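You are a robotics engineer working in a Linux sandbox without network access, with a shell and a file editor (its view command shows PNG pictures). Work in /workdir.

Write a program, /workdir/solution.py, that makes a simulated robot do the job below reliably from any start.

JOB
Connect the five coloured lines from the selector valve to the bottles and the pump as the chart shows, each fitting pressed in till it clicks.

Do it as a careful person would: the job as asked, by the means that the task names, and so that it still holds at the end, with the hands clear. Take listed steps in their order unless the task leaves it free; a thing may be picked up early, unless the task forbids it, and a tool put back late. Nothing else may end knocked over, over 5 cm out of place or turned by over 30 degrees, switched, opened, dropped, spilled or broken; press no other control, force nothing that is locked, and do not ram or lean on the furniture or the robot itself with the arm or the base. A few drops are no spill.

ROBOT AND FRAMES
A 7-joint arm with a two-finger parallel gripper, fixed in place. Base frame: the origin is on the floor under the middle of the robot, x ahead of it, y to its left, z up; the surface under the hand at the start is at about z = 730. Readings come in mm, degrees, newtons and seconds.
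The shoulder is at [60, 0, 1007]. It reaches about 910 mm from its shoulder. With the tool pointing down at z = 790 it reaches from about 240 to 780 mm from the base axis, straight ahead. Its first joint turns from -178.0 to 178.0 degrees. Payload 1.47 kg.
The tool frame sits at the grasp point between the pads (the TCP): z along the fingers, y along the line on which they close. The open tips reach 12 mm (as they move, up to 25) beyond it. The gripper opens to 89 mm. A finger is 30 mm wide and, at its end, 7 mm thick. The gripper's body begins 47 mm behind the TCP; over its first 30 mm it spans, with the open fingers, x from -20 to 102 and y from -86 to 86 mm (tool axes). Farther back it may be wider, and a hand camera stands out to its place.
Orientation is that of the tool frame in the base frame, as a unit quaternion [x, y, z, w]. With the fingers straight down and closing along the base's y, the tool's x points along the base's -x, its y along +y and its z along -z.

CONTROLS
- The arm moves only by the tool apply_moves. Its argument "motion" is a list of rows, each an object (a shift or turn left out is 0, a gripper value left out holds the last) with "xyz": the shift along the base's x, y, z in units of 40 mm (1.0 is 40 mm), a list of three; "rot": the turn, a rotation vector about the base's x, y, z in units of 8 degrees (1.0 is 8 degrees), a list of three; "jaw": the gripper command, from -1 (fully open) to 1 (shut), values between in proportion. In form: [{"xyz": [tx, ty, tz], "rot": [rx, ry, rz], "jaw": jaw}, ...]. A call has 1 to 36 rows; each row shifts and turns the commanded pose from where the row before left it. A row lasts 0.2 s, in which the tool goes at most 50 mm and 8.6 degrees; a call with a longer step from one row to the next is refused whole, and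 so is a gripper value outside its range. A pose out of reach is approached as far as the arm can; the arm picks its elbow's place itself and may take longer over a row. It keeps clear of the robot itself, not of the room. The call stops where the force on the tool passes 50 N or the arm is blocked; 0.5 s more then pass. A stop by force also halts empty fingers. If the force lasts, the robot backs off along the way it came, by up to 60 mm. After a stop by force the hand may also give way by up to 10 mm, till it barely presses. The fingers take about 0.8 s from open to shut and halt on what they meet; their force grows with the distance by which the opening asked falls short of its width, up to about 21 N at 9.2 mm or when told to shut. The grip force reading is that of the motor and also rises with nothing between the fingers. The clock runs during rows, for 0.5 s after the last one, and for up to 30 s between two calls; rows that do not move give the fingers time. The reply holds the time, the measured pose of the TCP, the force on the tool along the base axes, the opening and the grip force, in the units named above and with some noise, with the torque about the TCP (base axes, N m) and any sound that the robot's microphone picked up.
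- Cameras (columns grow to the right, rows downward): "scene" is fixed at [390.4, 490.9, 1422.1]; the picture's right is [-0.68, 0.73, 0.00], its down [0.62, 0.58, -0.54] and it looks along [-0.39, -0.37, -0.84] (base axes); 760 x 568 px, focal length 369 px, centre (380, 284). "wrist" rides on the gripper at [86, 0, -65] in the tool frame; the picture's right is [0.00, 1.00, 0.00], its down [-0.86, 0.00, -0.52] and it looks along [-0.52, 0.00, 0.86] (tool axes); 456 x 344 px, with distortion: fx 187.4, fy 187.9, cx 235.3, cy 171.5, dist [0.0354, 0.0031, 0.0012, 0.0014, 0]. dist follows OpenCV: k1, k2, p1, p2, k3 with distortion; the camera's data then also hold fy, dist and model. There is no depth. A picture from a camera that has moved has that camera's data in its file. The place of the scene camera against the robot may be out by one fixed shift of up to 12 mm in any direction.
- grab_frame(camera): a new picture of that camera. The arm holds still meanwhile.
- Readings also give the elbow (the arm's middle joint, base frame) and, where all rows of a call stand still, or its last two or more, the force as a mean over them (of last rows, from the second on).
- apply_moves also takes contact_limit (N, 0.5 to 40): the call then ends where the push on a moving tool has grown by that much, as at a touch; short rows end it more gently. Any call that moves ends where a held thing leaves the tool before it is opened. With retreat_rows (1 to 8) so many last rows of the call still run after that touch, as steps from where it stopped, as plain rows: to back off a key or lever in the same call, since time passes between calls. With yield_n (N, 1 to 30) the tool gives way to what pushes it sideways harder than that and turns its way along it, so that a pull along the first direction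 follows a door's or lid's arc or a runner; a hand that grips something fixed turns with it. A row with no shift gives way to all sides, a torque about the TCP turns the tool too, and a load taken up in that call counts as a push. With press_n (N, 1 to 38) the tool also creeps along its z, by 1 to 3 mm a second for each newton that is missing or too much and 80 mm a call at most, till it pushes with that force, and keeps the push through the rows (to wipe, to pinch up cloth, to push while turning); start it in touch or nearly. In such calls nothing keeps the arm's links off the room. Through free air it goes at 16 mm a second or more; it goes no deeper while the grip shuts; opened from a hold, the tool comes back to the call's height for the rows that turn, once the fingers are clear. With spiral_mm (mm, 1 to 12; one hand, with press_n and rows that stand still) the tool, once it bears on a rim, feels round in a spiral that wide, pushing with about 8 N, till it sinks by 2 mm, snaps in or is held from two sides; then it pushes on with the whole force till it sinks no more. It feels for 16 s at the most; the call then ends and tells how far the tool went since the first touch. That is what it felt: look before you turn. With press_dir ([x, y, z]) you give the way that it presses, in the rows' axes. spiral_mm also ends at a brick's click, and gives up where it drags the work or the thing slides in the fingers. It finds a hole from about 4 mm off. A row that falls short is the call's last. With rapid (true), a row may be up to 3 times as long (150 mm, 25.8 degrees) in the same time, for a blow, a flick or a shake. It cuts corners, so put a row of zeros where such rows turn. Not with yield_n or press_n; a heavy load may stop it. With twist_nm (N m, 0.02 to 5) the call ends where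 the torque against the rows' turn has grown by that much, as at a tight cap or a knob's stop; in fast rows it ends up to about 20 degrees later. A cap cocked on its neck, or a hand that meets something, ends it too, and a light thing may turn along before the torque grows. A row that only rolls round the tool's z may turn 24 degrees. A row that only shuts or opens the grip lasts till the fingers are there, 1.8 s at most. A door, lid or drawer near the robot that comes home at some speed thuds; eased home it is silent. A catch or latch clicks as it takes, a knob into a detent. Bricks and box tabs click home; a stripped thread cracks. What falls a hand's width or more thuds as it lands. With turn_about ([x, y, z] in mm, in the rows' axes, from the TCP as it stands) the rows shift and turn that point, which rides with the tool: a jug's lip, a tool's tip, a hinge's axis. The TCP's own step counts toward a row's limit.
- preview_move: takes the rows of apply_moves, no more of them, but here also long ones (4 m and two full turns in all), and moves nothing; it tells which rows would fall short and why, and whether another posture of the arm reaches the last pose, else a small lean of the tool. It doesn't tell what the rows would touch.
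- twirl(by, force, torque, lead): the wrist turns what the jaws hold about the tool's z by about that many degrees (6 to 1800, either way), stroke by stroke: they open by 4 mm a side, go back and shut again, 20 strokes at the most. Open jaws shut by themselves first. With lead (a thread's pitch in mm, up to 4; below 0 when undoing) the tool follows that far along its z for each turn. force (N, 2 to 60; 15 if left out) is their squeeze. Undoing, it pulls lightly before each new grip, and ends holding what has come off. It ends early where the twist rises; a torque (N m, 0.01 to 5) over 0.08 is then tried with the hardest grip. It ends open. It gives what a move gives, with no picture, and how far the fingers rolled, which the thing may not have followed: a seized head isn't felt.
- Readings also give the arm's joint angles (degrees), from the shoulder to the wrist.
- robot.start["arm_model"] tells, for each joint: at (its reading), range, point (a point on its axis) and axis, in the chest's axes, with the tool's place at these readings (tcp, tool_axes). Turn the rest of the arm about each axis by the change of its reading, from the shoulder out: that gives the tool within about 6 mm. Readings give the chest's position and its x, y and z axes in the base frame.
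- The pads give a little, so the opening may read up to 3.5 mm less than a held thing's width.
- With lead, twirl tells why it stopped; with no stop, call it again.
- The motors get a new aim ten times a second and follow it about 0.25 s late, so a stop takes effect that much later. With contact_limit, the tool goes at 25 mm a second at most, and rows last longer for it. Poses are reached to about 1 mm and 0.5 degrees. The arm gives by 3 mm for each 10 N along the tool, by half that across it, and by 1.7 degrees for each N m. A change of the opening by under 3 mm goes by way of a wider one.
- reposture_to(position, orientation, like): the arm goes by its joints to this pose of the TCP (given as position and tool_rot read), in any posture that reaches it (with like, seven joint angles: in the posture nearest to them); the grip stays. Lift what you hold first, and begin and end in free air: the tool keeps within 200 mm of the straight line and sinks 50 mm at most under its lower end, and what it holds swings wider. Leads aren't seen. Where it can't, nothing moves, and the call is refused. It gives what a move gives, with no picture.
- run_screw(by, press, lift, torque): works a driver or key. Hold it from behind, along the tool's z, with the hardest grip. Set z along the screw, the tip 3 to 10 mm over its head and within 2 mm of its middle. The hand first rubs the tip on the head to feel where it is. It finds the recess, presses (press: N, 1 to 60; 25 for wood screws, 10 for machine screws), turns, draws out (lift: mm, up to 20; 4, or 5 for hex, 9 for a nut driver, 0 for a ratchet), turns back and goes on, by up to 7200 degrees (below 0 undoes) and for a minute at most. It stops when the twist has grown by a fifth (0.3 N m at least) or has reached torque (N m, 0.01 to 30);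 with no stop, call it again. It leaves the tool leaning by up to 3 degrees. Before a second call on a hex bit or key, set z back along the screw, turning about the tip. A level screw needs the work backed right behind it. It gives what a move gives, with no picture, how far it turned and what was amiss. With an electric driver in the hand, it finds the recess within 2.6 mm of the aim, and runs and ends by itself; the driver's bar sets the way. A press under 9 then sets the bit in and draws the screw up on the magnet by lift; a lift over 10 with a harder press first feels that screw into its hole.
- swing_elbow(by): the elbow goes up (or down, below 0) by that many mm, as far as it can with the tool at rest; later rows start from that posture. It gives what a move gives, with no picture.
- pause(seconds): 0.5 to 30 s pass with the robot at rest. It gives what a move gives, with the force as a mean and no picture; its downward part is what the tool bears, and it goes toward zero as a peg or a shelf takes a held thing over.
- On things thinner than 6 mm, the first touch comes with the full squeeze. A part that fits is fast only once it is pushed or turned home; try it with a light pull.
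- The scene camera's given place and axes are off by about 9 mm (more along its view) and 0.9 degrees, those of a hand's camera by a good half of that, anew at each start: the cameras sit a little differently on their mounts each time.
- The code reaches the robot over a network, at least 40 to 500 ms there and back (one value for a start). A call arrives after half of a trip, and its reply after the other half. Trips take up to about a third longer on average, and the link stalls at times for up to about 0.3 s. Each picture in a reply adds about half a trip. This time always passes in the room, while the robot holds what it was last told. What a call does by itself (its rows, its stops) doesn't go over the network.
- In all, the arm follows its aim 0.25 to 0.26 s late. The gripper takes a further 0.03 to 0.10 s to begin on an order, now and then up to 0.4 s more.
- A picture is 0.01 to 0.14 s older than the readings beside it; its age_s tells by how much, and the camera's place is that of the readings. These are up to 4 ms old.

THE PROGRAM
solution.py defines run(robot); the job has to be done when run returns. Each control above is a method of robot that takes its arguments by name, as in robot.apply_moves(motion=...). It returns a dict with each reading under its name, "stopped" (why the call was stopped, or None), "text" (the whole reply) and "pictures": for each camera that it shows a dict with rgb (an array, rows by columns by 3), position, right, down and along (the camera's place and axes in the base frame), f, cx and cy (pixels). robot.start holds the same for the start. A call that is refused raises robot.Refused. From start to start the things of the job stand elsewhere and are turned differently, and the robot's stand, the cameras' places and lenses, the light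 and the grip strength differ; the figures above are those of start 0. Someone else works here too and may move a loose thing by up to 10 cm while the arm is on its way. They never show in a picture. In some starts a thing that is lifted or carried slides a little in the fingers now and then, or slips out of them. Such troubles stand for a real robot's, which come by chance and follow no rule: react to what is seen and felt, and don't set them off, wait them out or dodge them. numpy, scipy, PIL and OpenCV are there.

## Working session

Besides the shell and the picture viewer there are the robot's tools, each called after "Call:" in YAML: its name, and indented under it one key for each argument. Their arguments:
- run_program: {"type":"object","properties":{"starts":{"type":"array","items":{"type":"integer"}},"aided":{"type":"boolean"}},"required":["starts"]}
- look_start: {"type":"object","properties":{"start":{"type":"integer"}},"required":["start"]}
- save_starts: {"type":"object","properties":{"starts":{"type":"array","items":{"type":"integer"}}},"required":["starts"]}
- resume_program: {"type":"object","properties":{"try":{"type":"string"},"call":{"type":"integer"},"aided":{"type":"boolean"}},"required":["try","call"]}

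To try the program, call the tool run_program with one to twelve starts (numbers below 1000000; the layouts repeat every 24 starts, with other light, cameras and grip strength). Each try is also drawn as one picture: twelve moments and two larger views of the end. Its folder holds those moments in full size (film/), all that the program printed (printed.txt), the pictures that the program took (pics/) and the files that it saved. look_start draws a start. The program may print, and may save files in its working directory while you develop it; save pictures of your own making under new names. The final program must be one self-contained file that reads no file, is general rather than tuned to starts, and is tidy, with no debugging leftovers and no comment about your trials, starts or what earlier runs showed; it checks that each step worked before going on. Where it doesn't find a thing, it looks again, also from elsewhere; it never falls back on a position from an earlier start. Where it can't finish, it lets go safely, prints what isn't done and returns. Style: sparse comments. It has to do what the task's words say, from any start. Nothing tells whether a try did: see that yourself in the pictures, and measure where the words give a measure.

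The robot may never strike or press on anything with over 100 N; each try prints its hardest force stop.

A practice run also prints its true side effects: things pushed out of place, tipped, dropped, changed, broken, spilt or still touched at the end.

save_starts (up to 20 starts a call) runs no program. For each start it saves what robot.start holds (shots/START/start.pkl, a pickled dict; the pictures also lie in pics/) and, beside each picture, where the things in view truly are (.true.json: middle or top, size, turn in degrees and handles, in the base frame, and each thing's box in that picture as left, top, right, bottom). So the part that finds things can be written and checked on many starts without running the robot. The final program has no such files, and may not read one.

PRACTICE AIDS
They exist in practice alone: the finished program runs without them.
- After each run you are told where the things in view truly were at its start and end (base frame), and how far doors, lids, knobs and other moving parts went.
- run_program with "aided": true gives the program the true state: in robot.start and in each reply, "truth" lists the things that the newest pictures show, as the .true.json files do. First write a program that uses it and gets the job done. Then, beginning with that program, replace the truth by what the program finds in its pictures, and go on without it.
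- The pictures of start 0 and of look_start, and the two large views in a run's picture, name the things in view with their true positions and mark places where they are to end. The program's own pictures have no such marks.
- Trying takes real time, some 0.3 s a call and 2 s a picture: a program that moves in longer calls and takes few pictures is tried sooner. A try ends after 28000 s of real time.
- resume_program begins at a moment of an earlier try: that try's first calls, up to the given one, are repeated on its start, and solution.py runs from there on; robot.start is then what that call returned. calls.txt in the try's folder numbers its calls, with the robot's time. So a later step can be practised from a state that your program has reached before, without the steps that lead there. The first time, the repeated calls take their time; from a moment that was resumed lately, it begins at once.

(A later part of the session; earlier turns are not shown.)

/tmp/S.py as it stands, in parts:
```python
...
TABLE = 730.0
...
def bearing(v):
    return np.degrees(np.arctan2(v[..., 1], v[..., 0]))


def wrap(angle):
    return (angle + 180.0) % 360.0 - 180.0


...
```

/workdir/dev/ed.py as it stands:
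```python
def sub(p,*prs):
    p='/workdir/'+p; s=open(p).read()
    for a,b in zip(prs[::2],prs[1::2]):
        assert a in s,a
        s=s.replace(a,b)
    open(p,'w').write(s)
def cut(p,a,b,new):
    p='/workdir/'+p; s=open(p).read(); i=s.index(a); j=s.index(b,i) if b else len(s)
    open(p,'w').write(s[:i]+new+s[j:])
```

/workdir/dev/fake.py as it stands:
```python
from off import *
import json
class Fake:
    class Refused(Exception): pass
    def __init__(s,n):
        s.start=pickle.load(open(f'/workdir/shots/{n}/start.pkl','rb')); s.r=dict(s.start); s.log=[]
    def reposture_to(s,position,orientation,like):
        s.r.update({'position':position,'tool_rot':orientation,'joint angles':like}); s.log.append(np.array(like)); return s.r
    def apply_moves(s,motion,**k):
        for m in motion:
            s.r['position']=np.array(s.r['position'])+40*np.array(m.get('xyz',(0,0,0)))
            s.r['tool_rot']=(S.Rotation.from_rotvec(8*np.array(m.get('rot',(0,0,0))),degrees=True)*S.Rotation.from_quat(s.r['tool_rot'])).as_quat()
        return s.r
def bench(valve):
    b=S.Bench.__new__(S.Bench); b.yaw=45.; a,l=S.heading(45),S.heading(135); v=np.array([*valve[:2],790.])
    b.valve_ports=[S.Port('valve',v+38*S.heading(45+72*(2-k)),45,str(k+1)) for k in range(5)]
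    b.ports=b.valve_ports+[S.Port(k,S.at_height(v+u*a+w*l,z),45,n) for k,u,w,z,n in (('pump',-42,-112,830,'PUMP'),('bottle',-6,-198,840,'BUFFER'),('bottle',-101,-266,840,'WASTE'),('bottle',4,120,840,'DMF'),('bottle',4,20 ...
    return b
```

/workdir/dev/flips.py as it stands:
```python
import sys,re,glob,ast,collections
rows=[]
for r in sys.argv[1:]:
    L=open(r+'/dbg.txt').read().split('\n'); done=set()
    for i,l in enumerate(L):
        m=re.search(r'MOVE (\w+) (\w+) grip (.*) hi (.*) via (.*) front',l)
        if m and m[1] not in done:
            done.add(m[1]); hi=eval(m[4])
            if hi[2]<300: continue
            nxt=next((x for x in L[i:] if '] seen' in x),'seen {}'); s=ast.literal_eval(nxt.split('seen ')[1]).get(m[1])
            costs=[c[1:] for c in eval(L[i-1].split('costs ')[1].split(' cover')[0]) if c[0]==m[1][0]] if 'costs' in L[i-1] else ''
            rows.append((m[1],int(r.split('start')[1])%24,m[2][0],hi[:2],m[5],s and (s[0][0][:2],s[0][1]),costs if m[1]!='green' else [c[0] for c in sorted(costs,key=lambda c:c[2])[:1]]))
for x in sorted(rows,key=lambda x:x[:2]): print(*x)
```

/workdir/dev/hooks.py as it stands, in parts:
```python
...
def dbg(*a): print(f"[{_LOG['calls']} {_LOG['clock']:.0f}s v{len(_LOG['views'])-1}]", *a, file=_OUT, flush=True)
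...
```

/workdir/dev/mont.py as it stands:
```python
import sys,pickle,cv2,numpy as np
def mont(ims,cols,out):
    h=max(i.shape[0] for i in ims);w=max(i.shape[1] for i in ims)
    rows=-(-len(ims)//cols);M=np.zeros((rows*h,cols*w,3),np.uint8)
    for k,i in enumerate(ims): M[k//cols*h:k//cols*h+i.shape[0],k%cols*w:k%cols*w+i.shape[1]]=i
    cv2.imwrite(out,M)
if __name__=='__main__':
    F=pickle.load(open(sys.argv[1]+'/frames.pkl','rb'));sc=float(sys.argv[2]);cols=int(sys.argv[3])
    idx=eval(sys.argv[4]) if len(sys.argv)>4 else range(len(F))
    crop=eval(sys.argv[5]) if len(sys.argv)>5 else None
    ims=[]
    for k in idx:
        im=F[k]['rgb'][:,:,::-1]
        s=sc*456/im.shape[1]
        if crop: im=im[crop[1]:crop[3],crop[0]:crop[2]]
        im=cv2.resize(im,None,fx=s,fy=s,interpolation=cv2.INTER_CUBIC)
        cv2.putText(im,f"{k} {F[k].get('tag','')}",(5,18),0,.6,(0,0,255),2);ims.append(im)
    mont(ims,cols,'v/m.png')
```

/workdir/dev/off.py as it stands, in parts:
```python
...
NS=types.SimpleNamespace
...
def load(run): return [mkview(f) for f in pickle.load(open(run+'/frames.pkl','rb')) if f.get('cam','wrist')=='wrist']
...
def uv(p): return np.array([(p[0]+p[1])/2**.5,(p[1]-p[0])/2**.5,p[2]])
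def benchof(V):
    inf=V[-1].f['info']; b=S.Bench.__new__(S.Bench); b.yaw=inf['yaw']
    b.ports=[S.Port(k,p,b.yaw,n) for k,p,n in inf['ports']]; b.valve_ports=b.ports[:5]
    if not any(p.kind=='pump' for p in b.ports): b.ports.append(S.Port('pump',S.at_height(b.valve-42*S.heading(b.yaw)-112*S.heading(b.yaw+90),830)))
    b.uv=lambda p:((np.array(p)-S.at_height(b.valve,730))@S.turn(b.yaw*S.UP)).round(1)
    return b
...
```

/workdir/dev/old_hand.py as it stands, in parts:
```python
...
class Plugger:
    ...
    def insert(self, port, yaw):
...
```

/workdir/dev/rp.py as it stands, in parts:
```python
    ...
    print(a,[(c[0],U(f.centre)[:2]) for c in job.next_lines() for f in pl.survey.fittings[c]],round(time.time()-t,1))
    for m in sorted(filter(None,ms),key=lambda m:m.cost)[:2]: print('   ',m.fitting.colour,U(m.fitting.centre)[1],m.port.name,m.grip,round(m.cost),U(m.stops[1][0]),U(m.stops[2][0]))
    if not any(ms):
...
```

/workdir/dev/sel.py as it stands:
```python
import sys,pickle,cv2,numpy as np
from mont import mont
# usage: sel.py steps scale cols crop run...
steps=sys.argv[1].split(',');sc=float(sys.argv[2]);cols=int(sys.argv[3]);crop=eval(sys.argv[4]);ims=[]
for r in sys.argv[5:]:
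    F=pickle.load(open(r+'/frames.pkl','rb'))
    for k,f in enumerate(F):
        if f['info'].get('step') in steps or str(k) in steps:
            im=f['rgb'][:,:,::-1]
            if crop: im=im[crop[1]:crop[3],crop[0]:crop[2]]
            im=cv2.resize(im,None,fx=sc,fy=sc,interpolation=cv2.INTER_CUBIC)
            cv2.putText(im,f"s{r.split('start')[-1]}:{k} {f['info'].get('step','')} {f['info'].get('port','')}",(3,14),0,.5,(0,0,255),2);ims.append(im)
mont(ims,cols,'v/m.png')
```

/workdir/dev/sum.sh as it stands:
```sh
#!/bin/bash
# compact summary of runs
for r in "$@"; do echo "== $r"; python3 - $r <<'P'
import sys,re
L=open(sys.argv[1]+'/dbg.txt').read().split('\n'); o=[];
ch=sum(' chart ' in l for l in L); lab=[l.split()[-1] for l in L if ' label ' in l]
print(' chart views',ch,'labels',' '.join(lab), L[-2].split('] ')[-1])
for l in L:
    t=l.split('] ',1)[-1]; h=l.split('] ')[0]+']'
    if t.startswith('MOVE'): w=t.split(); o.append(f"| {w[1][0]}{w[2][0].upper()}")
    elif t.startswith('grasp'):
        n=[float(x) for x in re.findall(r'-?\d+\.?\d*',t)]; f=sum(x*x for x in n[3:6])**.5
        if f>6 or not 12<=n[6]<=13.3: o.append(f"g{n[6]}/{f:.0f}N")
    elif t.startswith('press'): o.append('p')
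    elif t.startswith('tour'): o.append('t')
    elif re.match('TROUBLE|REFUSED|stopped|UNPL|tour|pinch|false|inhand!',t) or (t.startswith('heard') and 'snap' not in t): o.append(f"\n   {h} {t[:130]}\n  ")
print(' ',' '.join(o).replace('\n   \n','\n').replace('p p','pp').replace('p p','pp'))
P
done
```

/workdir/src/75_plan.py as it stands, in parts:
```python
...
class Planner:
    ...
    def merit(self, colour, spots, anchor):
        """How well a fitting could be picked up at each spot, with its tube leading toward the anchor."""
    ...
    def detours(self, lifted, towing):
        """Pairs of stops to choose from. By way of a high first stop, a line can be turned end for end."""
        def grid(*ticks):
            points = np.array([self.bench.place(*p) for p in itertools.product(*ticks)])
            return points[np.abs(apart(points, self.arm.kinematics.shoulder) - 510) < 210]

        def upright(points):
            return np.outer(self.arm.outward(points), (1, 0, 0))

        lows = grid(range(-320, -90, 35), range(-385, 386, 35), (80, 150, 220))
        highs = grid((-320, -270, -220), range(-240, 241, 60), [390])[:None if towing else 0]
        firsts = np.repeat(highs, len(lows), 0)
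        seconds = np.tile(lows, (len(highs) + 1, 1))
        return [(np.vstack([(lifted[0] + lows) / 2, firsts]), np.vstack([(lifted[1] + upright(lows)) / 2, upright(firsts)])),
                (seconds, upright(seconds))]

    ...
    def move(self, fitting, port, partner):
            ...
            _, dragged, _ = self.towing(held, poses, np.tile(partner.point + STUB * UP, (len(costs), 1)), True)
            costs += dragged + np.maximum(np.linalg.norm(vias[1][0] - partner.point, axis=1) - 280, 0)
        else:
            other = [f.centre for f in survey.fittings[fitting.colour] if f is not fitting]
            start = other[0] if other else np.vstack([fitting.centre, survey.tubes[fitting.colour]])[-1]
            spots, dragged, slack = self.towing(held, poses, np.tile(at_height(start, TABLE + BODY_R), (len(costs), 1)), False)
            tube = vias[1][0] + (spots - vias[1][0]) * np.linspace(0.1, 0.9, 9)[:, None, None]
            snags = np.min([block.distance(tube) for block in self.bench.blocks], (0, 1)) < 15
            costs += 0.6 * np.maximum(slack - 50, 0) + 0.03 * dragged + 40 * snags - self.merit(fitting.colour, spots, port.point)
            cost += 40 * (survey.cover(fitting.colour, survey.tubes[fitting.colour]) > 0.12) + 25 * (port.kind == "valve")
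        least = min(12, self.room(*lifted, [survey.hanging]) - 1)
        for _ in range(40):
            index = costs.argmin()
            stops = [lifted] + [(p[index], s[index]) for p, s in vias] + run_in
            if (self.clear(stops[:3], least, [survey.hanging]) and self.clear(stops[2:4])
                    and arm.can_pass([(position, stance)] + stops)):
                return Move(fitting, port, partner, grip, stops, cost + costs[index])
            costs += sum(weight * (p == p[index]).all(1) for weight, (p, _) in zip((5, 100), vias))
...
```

```bash
cd /workdir; dev/sum.sh runs/047_*; python3 dev/flips.py runs/047_* | cut -c1-70
```

```text
== runs/047_start4022
 chart views 1 labels 0.92 0.86 0.97 0.92 0.92 real time 1204 cpu 104 MB 395
  | yB p | y4 p | wP g12.7/16N p | w3 p | rB p | r2 p | bB p | b1 p | gB p | g5 p
== runs/047_start4030
 chart views 4 labels 0.87 0.84 0.96 0.93 0.89 real time 1215 cpu 100 MB 376
  | yB p | y4 p | wP p | w3 p | rB p | r2 p | bB p | b1 p | gB p | g5 p t
== runs/047_start4032
 chart views 1 labels 0.93 0.89 0.96 0.94 0.92 real time 1210 cpu 98 MB 394
  | yB p | y4 p | wP p | w3 p | rB p | r2 p | bB p | b1 p | gB p | g5 p
== runs/047_start4035
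 chart views 1 labels 0.87 0.88 0.95 0.96 0.93 real time 1447 cpu 103 MB 402
  | yB p | y4 g12.6/8N p | rB p | r2 p | wP p 
   [603 931s v58] pinch 8 70 [144.51 381.75 764.24] [33.24  0.    0.  ] 2.5 [ 0.12  0.27 -0.2 ] False
   | w3 p | bB p | b1 p | gB 
   [941 1462s v86] REFUSED reposture_to it found no way there; nothing moved
   p | g5 p
== runs/047_start4040
 chart views 1 labels 0.86 0.88 0.97 0.89 0.85 real time 1260 cpu 110 MB 382
  | yB p | y4 p | wP p | w3 p | rB p | r2 p | bB p t 
   [790 1085s v71] pinch 22 56 [ 49.4  619.61 808.74] [78.43  0.    0.  ] 2.4 [-0.04  0.    0.27] True
   | b1 p | gB p | g5 p t
== runs/047_start4054
 chart views 4 labels 0.91 0.87 0.98 0.94 0.92 real time 1329 cpu 105 MB 383
  | yB p | y4 p | wP p | w3 p | rB p | r2 p | bB p t 
   [782 1242s v74] pinch 20 65 [172.41 648.93 758.65] [137.03  20.     0.  ] 2.5 [ 0.03 -0.01  0.27] True
   | b1 p | gB p | g5 p t
== runs/047_start4062
 chart views 1 labels 0.93 0.91 0.96 0.96 0.93 real time 1164 cpu 101 MB 374
  | yB p | y4 p | wP p | w3 p | rB p | r2 p | bB p | b1 p | gB p | g5 p t
== runs/047_start4087
 chart views 1 labels 0.86 0.85 0.96 0.88 0.85 real time 1269 cpu 102 MB 375
  | wP p | w3 g12.6/8N p | yB p | y4 p | rB p | r2 p | bB p | b1 p | gB p | g5 p t
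blue 0 b [-320, -60] [-110, 105, 220] ([-250, 251], 160) [(211, '1', 2
blue 3 b [-320, -60] [-110, 140, 220] ([-196, 44], -154) [(211, '1', 1
blue 6 b [-320, -60] [-110, 105, 220] ([-200, 59], -156) [(213, '1', 2
blue 7 b [-320, -60] [-110, 105, 220] ([-158, -20], -130) [(210, '1', 
blue 8 b [-270, -60] [-180, 175, 220] ([-101, 174], 31) [(211, '1', 20
blue 14 b [-270, -60] [-180, 175, 220] ([-255, 206], -170) [(216, '1',
blue 22 b [-270, -60] [-180, 175, 220] ([-247, 180], 179) [(211, '1', 
blue 22 b [-320, -60] [-110, 105, 220] ([-92, -25], -108) [(212, '1', 
green 0 b [-320, 0] [-180, -175, 220] ([-198, 8], 139) [234]
green 3 b [-320, 0] [-180, -175, 220] ([-232, -140], 179) [-176]
green 6 b [-320, 0] [-180, -175, 220] ([-171, 34], 124) [-184]
green 7 b [-320, 0] [-180, -175, 220] ([-200, 9], 138) [-192]
green 8 b [-320, 0] [-145, -140, 220] ([-160, 38], 118) [-171]
green 14 b [-320, 0] [-110, -105, 220] ([-183, 29], 130) [-188]
green 22 b [-320, 0] [-145, -140, 220] ([-228, -125], -179) [-184]
green 22 b [-320, 0] [-145, -140, 220] ([-197, 13], 135) [-184]
white 3 p [-320, 120] [-110, 0, 220] [] [(122, '3', 19), (122, 'pump',
```

```bash
cd /workdir && cat > /tmp/n2.py <<'P'
import pickle,numpy as np,sys,re
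sys.path.insert(0,'/workdir/dev')
from off import *
for r in sys.argv[1:]:
  b=benchof([NS(f=pickle.load(open(r+'/frames.pkl','rb'))[-1])]); L=open(r+'/dbg.txt').read().split('\n'); i=[k for k,l in enumerate(L) if 'MOVE blue' in l][0]; print(r,b.valve,L[i-1][-150:]); c=int(L[i+4][1:].split()[0])
  print(' '.join(f"{n[0]}{n[1][0]}{b.uv(n[3]).round().astype(int).tolist()}" for n in pickle.load(open(r+'/log.pkl','rb'))['notes'] if c+3<=n[0]<=c+21))
P
python3 /tmp/n2.py runs/047_start4032 runs/047_start4040; python3 dev/sel.py 60,61,62,63 1 4 0 runs/047_start4032 runs/047_start4040 runs/047_start4022
```

```text
runs/047_start4032 [236.81 597.5  790.28] 4, 'bottle', -14), ('b', 211, '1', 26), ('b', 211, 'bottle', -23), ('b', -186, '1', 24), ('b', -186, 'bottle', -24)] cover {'green': 0.0, 'blue': 0.0}
639r[-129, -174, 74] 640r[-166, -151, 138] 641r[-205, -128, 201] 642r[-244, -106, 264] 643r[-282, -83, 326] 644r[-321, -60, 390] 645p[-320, -60, 389] 646r[-267, -19, 348] 647r[-215, 22, 305] 648r[-162, 64, 262] 649r[-110, 105, 220] 650r[-110, 138, 203] 651r[-109, 171, 184] 652r[-108, 205, 166] 653r[-109, 205, 165] 654r[-108, 205, 166] 655r[-108, 205, 165] 656r[-109, 205, 166]
runs/047_start4040 [272.03 632.85 790.15] 3, 'bottle', -15), ('b', 211, '1', 20), ('b', 211, 'bottle', -23), ('b', -185, '1', 16), ('b', -185, 'bottle', -23)] cover {'green': 0.0, 'blue': 0.0}
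675r[-130, -172, 73] 676r[-157, -149, 137] 677r[-187, -128, 200] 678r[-213, -105, 264] 679r[-242, -82, 328] 680r[-270, -60, 391] 681p[-270, -60, 390] 682r[-248, -2, 348] 683r[-225, 57, 305] 684r[-202, 116, 263] 685r[-179, 175, 221] 686r[-156, 185, 202] 687r[-132, 195, 184] 688r[-109, 206, 165] 689r[-108, 205, 165] 690r[-108, 205, 165] 691r[-109, 205, 165] 692r[-109, 205, 165]
```

View /workdir/v/m.png

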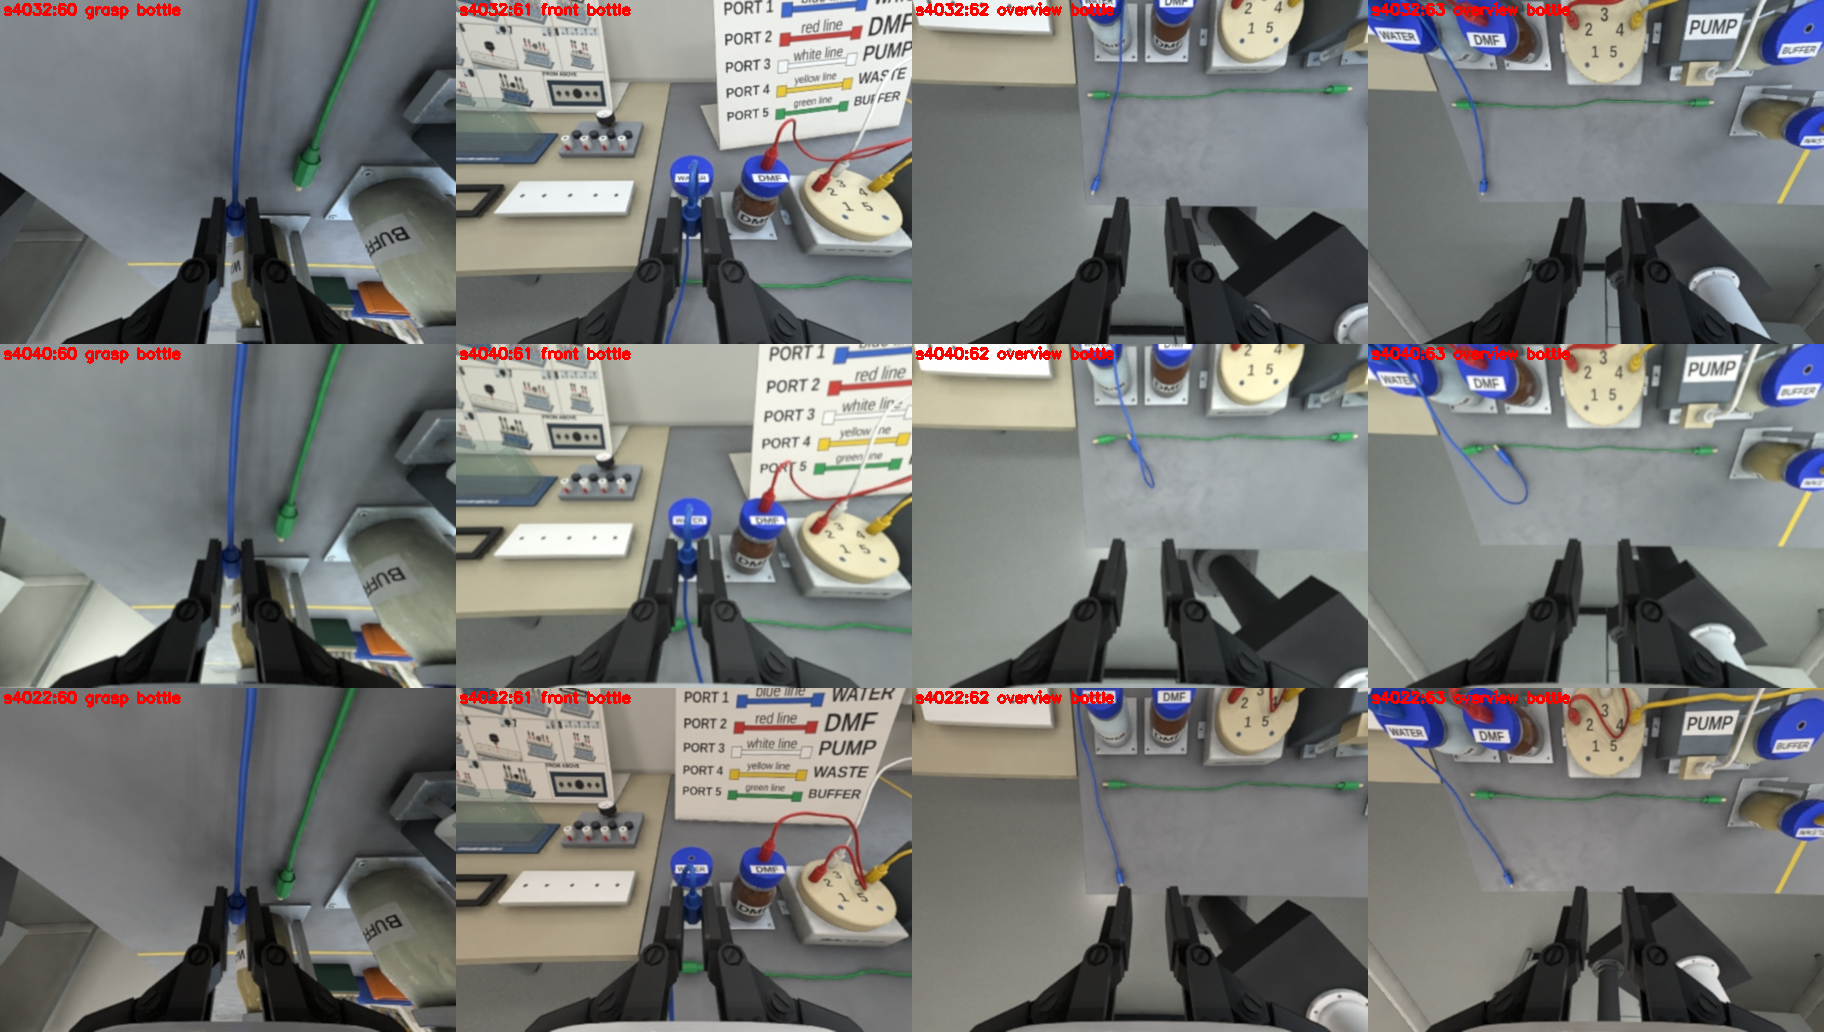

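```bash
cd /workdir && python3 - <<'P'
import sys; sys.path.insert(0,'dev')
from ed import *
sub('src/75_plan.py','highs = grid((-320, -270, -220), range','highs = grid((-290, -255, -220), range',
'''            costs += 0.6 * np.maximum(slack - 50, 0) + 0.03 * dragged + 40 * snags - self.merit(fitting.colour, spots, port.point)
''','''            # Where an end comes down is hard to foresee if it has to turn round.
            turned = np.abs(wrap(bearing(vias[0][0] - start) - bearing(vias[1][0] - vias[0][0]))) > 110
            costs += 0.6 * np.maximum(slack - 50, 0) + 0.03 * dragged + 40 * snags + 25 * turned * (vias[0][0][:, 2] > TABLE + 300)
            costs -= self.merit(fitting.colour, spots, port.point)
''')
sub('dev/rp.py','key=lambda m:m.cost)[:2]','key=lambda m:m.cost)[:3]')
P
(python3 dev/rp.py 047_4032:{6,8} 047_4040:6 047_4022:{6,8} 047_4062:{6,8} 047_4087:{6,8} 030_4003:0 > /tmp/a.txt & python3 dev/rp.py 047_4030:{6,8} 045_4017:{6,8} 044_4012:{6,8} 033_4009:8 030_34:{4,8} 047_4035:4 > /tmp/b.txt; wait); cat /tmp/a.txt /tmp/b.txt
```

```text
047_4032:6 [('g', [-89, 234]), ('g', [-83, -163]), ('b', [-129, 211]), ('b', [-129, -186])] 7.7
    blue 211 bottle (16, 0) -24 [-290, -120, 390] [-180, 175, 220]
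    blue -186 bottle (16, 0) -3 [-290, 60, 390] [-110, -35, 220]
    green 234 bottle (4, 0) 11 [-290, 0, 390] [-215, -245, 220]
047_4032:8 [('g', [-83, -162]), ('g', [-89, 234])] 2.8
    green 234 bottle (4, 0) 12 [-290, 0, 390] [-215, -245, 220]
    green 234 5 (15, 3) 37 [-220, 120, 390] [-110, 140, 220]
047_4040:6 [('g', [-92, 223]), ('g', [-92, -173]), ('b', [-129, 212]), ('b', [-129, -185])] 9.1
    blue 212 bottle (16, 0) -23 [-290, -60, 390] [-145, 140, 220]
    green -173 bottle (4, 0) -15 [-290, 0, 390] [-215, -210, 220]
    blue -185 bottle (16, 0) -1 [-290, 60, 390] [-145, -35, 220]
047_4022:6 [('g', [-85, 208]), ('g', [-93, -188]), ('b', [-126, 216]), ('b', [-132, -181])] 10.1
    blue 216 bottle (16, 0) -24 [-223, 207, 147] [-320, 210, 220]
    green -188 bottle (10, -6) -20 [-290, 0, 390] [-145, -175, 220]
    blue -181 bottle (16, 0) 1 [-255, -60, 390] [-215, 175, 220]
047_4022:8 [('g', [-85, 209]), ('g', [-93, -188])] 4.5
    green -188 bottle (10, -6) -21 [-290, 0, 390] [-145, -175, 220]
    green 209 bottle (10, 6) 7 [-290, 0, 390] [-145, -175, 220]
    green 209 5 (15, 3) 42 [-220, -120, 390] [-145, 0, 220]
047_4062:6 [('g', [-73, 214]), ('g', [-77, -184]), ('b', [-127, 213]), ('b', [-130, -184])] 8.4
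    blue 213 bottle (16, 0) -25 [-290, -60, 390] [-180, 175, 220]
    green -184 bottle (12, -10) -21 [-290, 0, 390] [-250, -210, 220]
    blue -184 bottle (16, 0) -5 [-290, 60, 390] [-110, -35, 220]
047_4062:8 [('g', [-73, 214]), ('g', [-77, -184])] 2.5
    green -184 bottle (12, -10) -21 [-290, 0, 390] [-250, -210, 220]
    green 214 bottle (12, 10) 16 [-290, 0, 390] [-250, -210, 220]
047_4087:6 [('g', [-72, 204]), ('g', [-79, -192]), ('b', [-130, 210]), ('b', [-128, -187])] 8.3
    blue 210 bottle (16, 0) -26 [-290, -60, 390] [-180, 175, 220]
    green -192 bottle (12, -10) -14 [-290, 0, 390] [-250, -210, 220]
    blue -187 bottle (16, 0) -2 [-290, -60, 390] [-180, 175, 220]
047_4087:8 [('g', [-72, 204]), ('g', [-79, -192])] 2.6
    green -192 bottle (12, -10) -14 [-290, 0, 390] [-250, -210, 220]
    green 204 bottle (12, 10) 15 [-290, 0, 390] [-250, -210, 220]
030_4003:0 [('r', [-239, 145]), ('r', [-254, -253]), ('y', [-174, 211]), ('y', [-198, -182]), ('w', [-219, 237]), ('w', [-216, -162])] 10.2
    red 145 bottle (16, 0) -9 [-227, 136, 112] [-215, 140, 150]
    yellow 211 bottle (16, 0) -2 [-255, 60, 390] [-215, -175, 220]
    white 237 pump (16, 0) -1 [-252, 112, 77] [-285, 0, 80]
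047_4030:6 [('g', [-82, 213]), ('g', [-86, -184]), ('b', [-130, 211]), ('b', [-128, -186])] 7.5
    blue 211 bottle (16, 0) -23 [-290, -60, 390] [-145, 140, 220]
    green -184 bottle (10, -6) -22 [-290, 0, 390] [-215, -210, 220]
    blue -186 bottle (16, 0) -1 [-119, -157, 147] [-110, -140, 220]
047_4030:8 [('g', [-82, 213]), ('g', [-86, -184])] 2.5
    green -184 bottle (10, -6) -22 [-290, 0, 390] [-215, -210, 220]
    green 213 bottle (6, 10) 8 [-290, 0, 390] [-180, -210, 220]
045_4017:6 [('g', [-89, 219]), ('g', [-81, -178]), ('b', [-132, 215]), ('b', [-129, -182])] 8.9
    blue 215 bottle (16, 0) -26 [-290, -60, 390] [-180, 175, 220]
    green -178 bottle (6, -10) -22 [-290, 0, 390] [-180, -210, 220]
    blue -182 bottle (16, 0) -1 [-290, -60, 390] [-180, 175, 220]
045_4017:8 [('g', [-89, 219]), ('g', [-81, -178])] 3.9
    green -178 bottle (6, -10) -22 [-290, 0, 390] [-180, -210, 220]
    green 219 bottle (10, 6) 4 [-290, 0, 390] [-180, -175, 220]
    green 219 5 (15, 3) 42 [-255, -180, 390] [-285, -35, 220]
044_4012:6 [('g', [-86, -167]), ('g', [-68, 229]), ('b', [-129, 209]), ('b', [-129, -187])] 6.1
    blue 209 bottle (16, 0) -23 [-224, 186, 147] [-320, 175, 220]
    green -167 bottle (4, -6) -8 [-290, 0, 390] [-110, -140, 220]
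    blue -187 bottle (16, 0) 4 [-290, 0, 390] [-110, -70, 220]
044_4012:8 [('g', [-68, 229]), ('g', [-86, -167])] 1.6
    green -167 bottle (4, -6) -8 [-290, 0, 390] [-110, -140, 220]
033_4009:8 [('g', [-94, 232]), ('g', [-85, -165])] 3.1
    green 232 bottle (16, 0) 30 [-255, 60, 390] [-145, -140, 220]
    green 232 5 (20, 0) 51 [-255, 60, 390] [-320, -35, 220]
030_34:4 [('r', [-235, -265]), ('r', [-227, 134])] 5.2
    red 134 bottle (16, 0) -30 [-239, 166, 77] [-250, 210, 80]
    red 134 2 (20, 0) -17 [-186, 95, 77] [-145, 70, 80]
    red -265 bottle (16, 0) 3 [-190, -196, 147] [-145, -140, 220]
030_34:8 [('g', [-69, 214]), ('g', [-80, -182])] 0.6
    fetch [-68, 226, 6] 66 8 [-70, 177, 25] [-118.07    0.      0.  ] [-183, 182, 6] True
047_4035:4 [('w', [-91, 122]), ('w', [-180, -266])] 3.2
    white 122 pump (16, 0) 11 [-290, 60, 390] [-110, 70, 220]
    white 122 3 (20, 0) 19 [-207, 54, 147] [-320, 0, 220]
```

```bash
cd /workdir && cat final.py && cat build.sh && wc -l src/* && python3 final.py && wc -l solution.py
```

```text
import glob,re
s=''.join(open(f).read() for f in sorted(glob.glob('/workdir/src/*.py')))
s=s.replace('except Trouble as e:','except Trouble:')
s=''.join(l for l in s.splitlines(True) if not re.match(r'\s*(dbg\(|info\(|report\(|trace = \[\]|trace\.append)',l))
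assert not re.search(r'dbg|_LOG|\binfo\(|report\(',s)
compile(s,'s','exec'); open('/workdir/solution.py','w').write(s.rstrip()+'\n')
#!/bin/bash
cd /workdir; cat src/*.py dev/hooks.py > solution.py
  157 src/10_geom.py
  195 src/20_arm.py
  145 src/30_view.py
  103 src/40_ports.py
   92 src/50_read.py
  213 src/60_lines.py
  119 src/70_bench.py
  203 src/75_plan.py
  240 src/80_hand.py
  138 src/90_run.py
 1605 total
1568 solution.py
```

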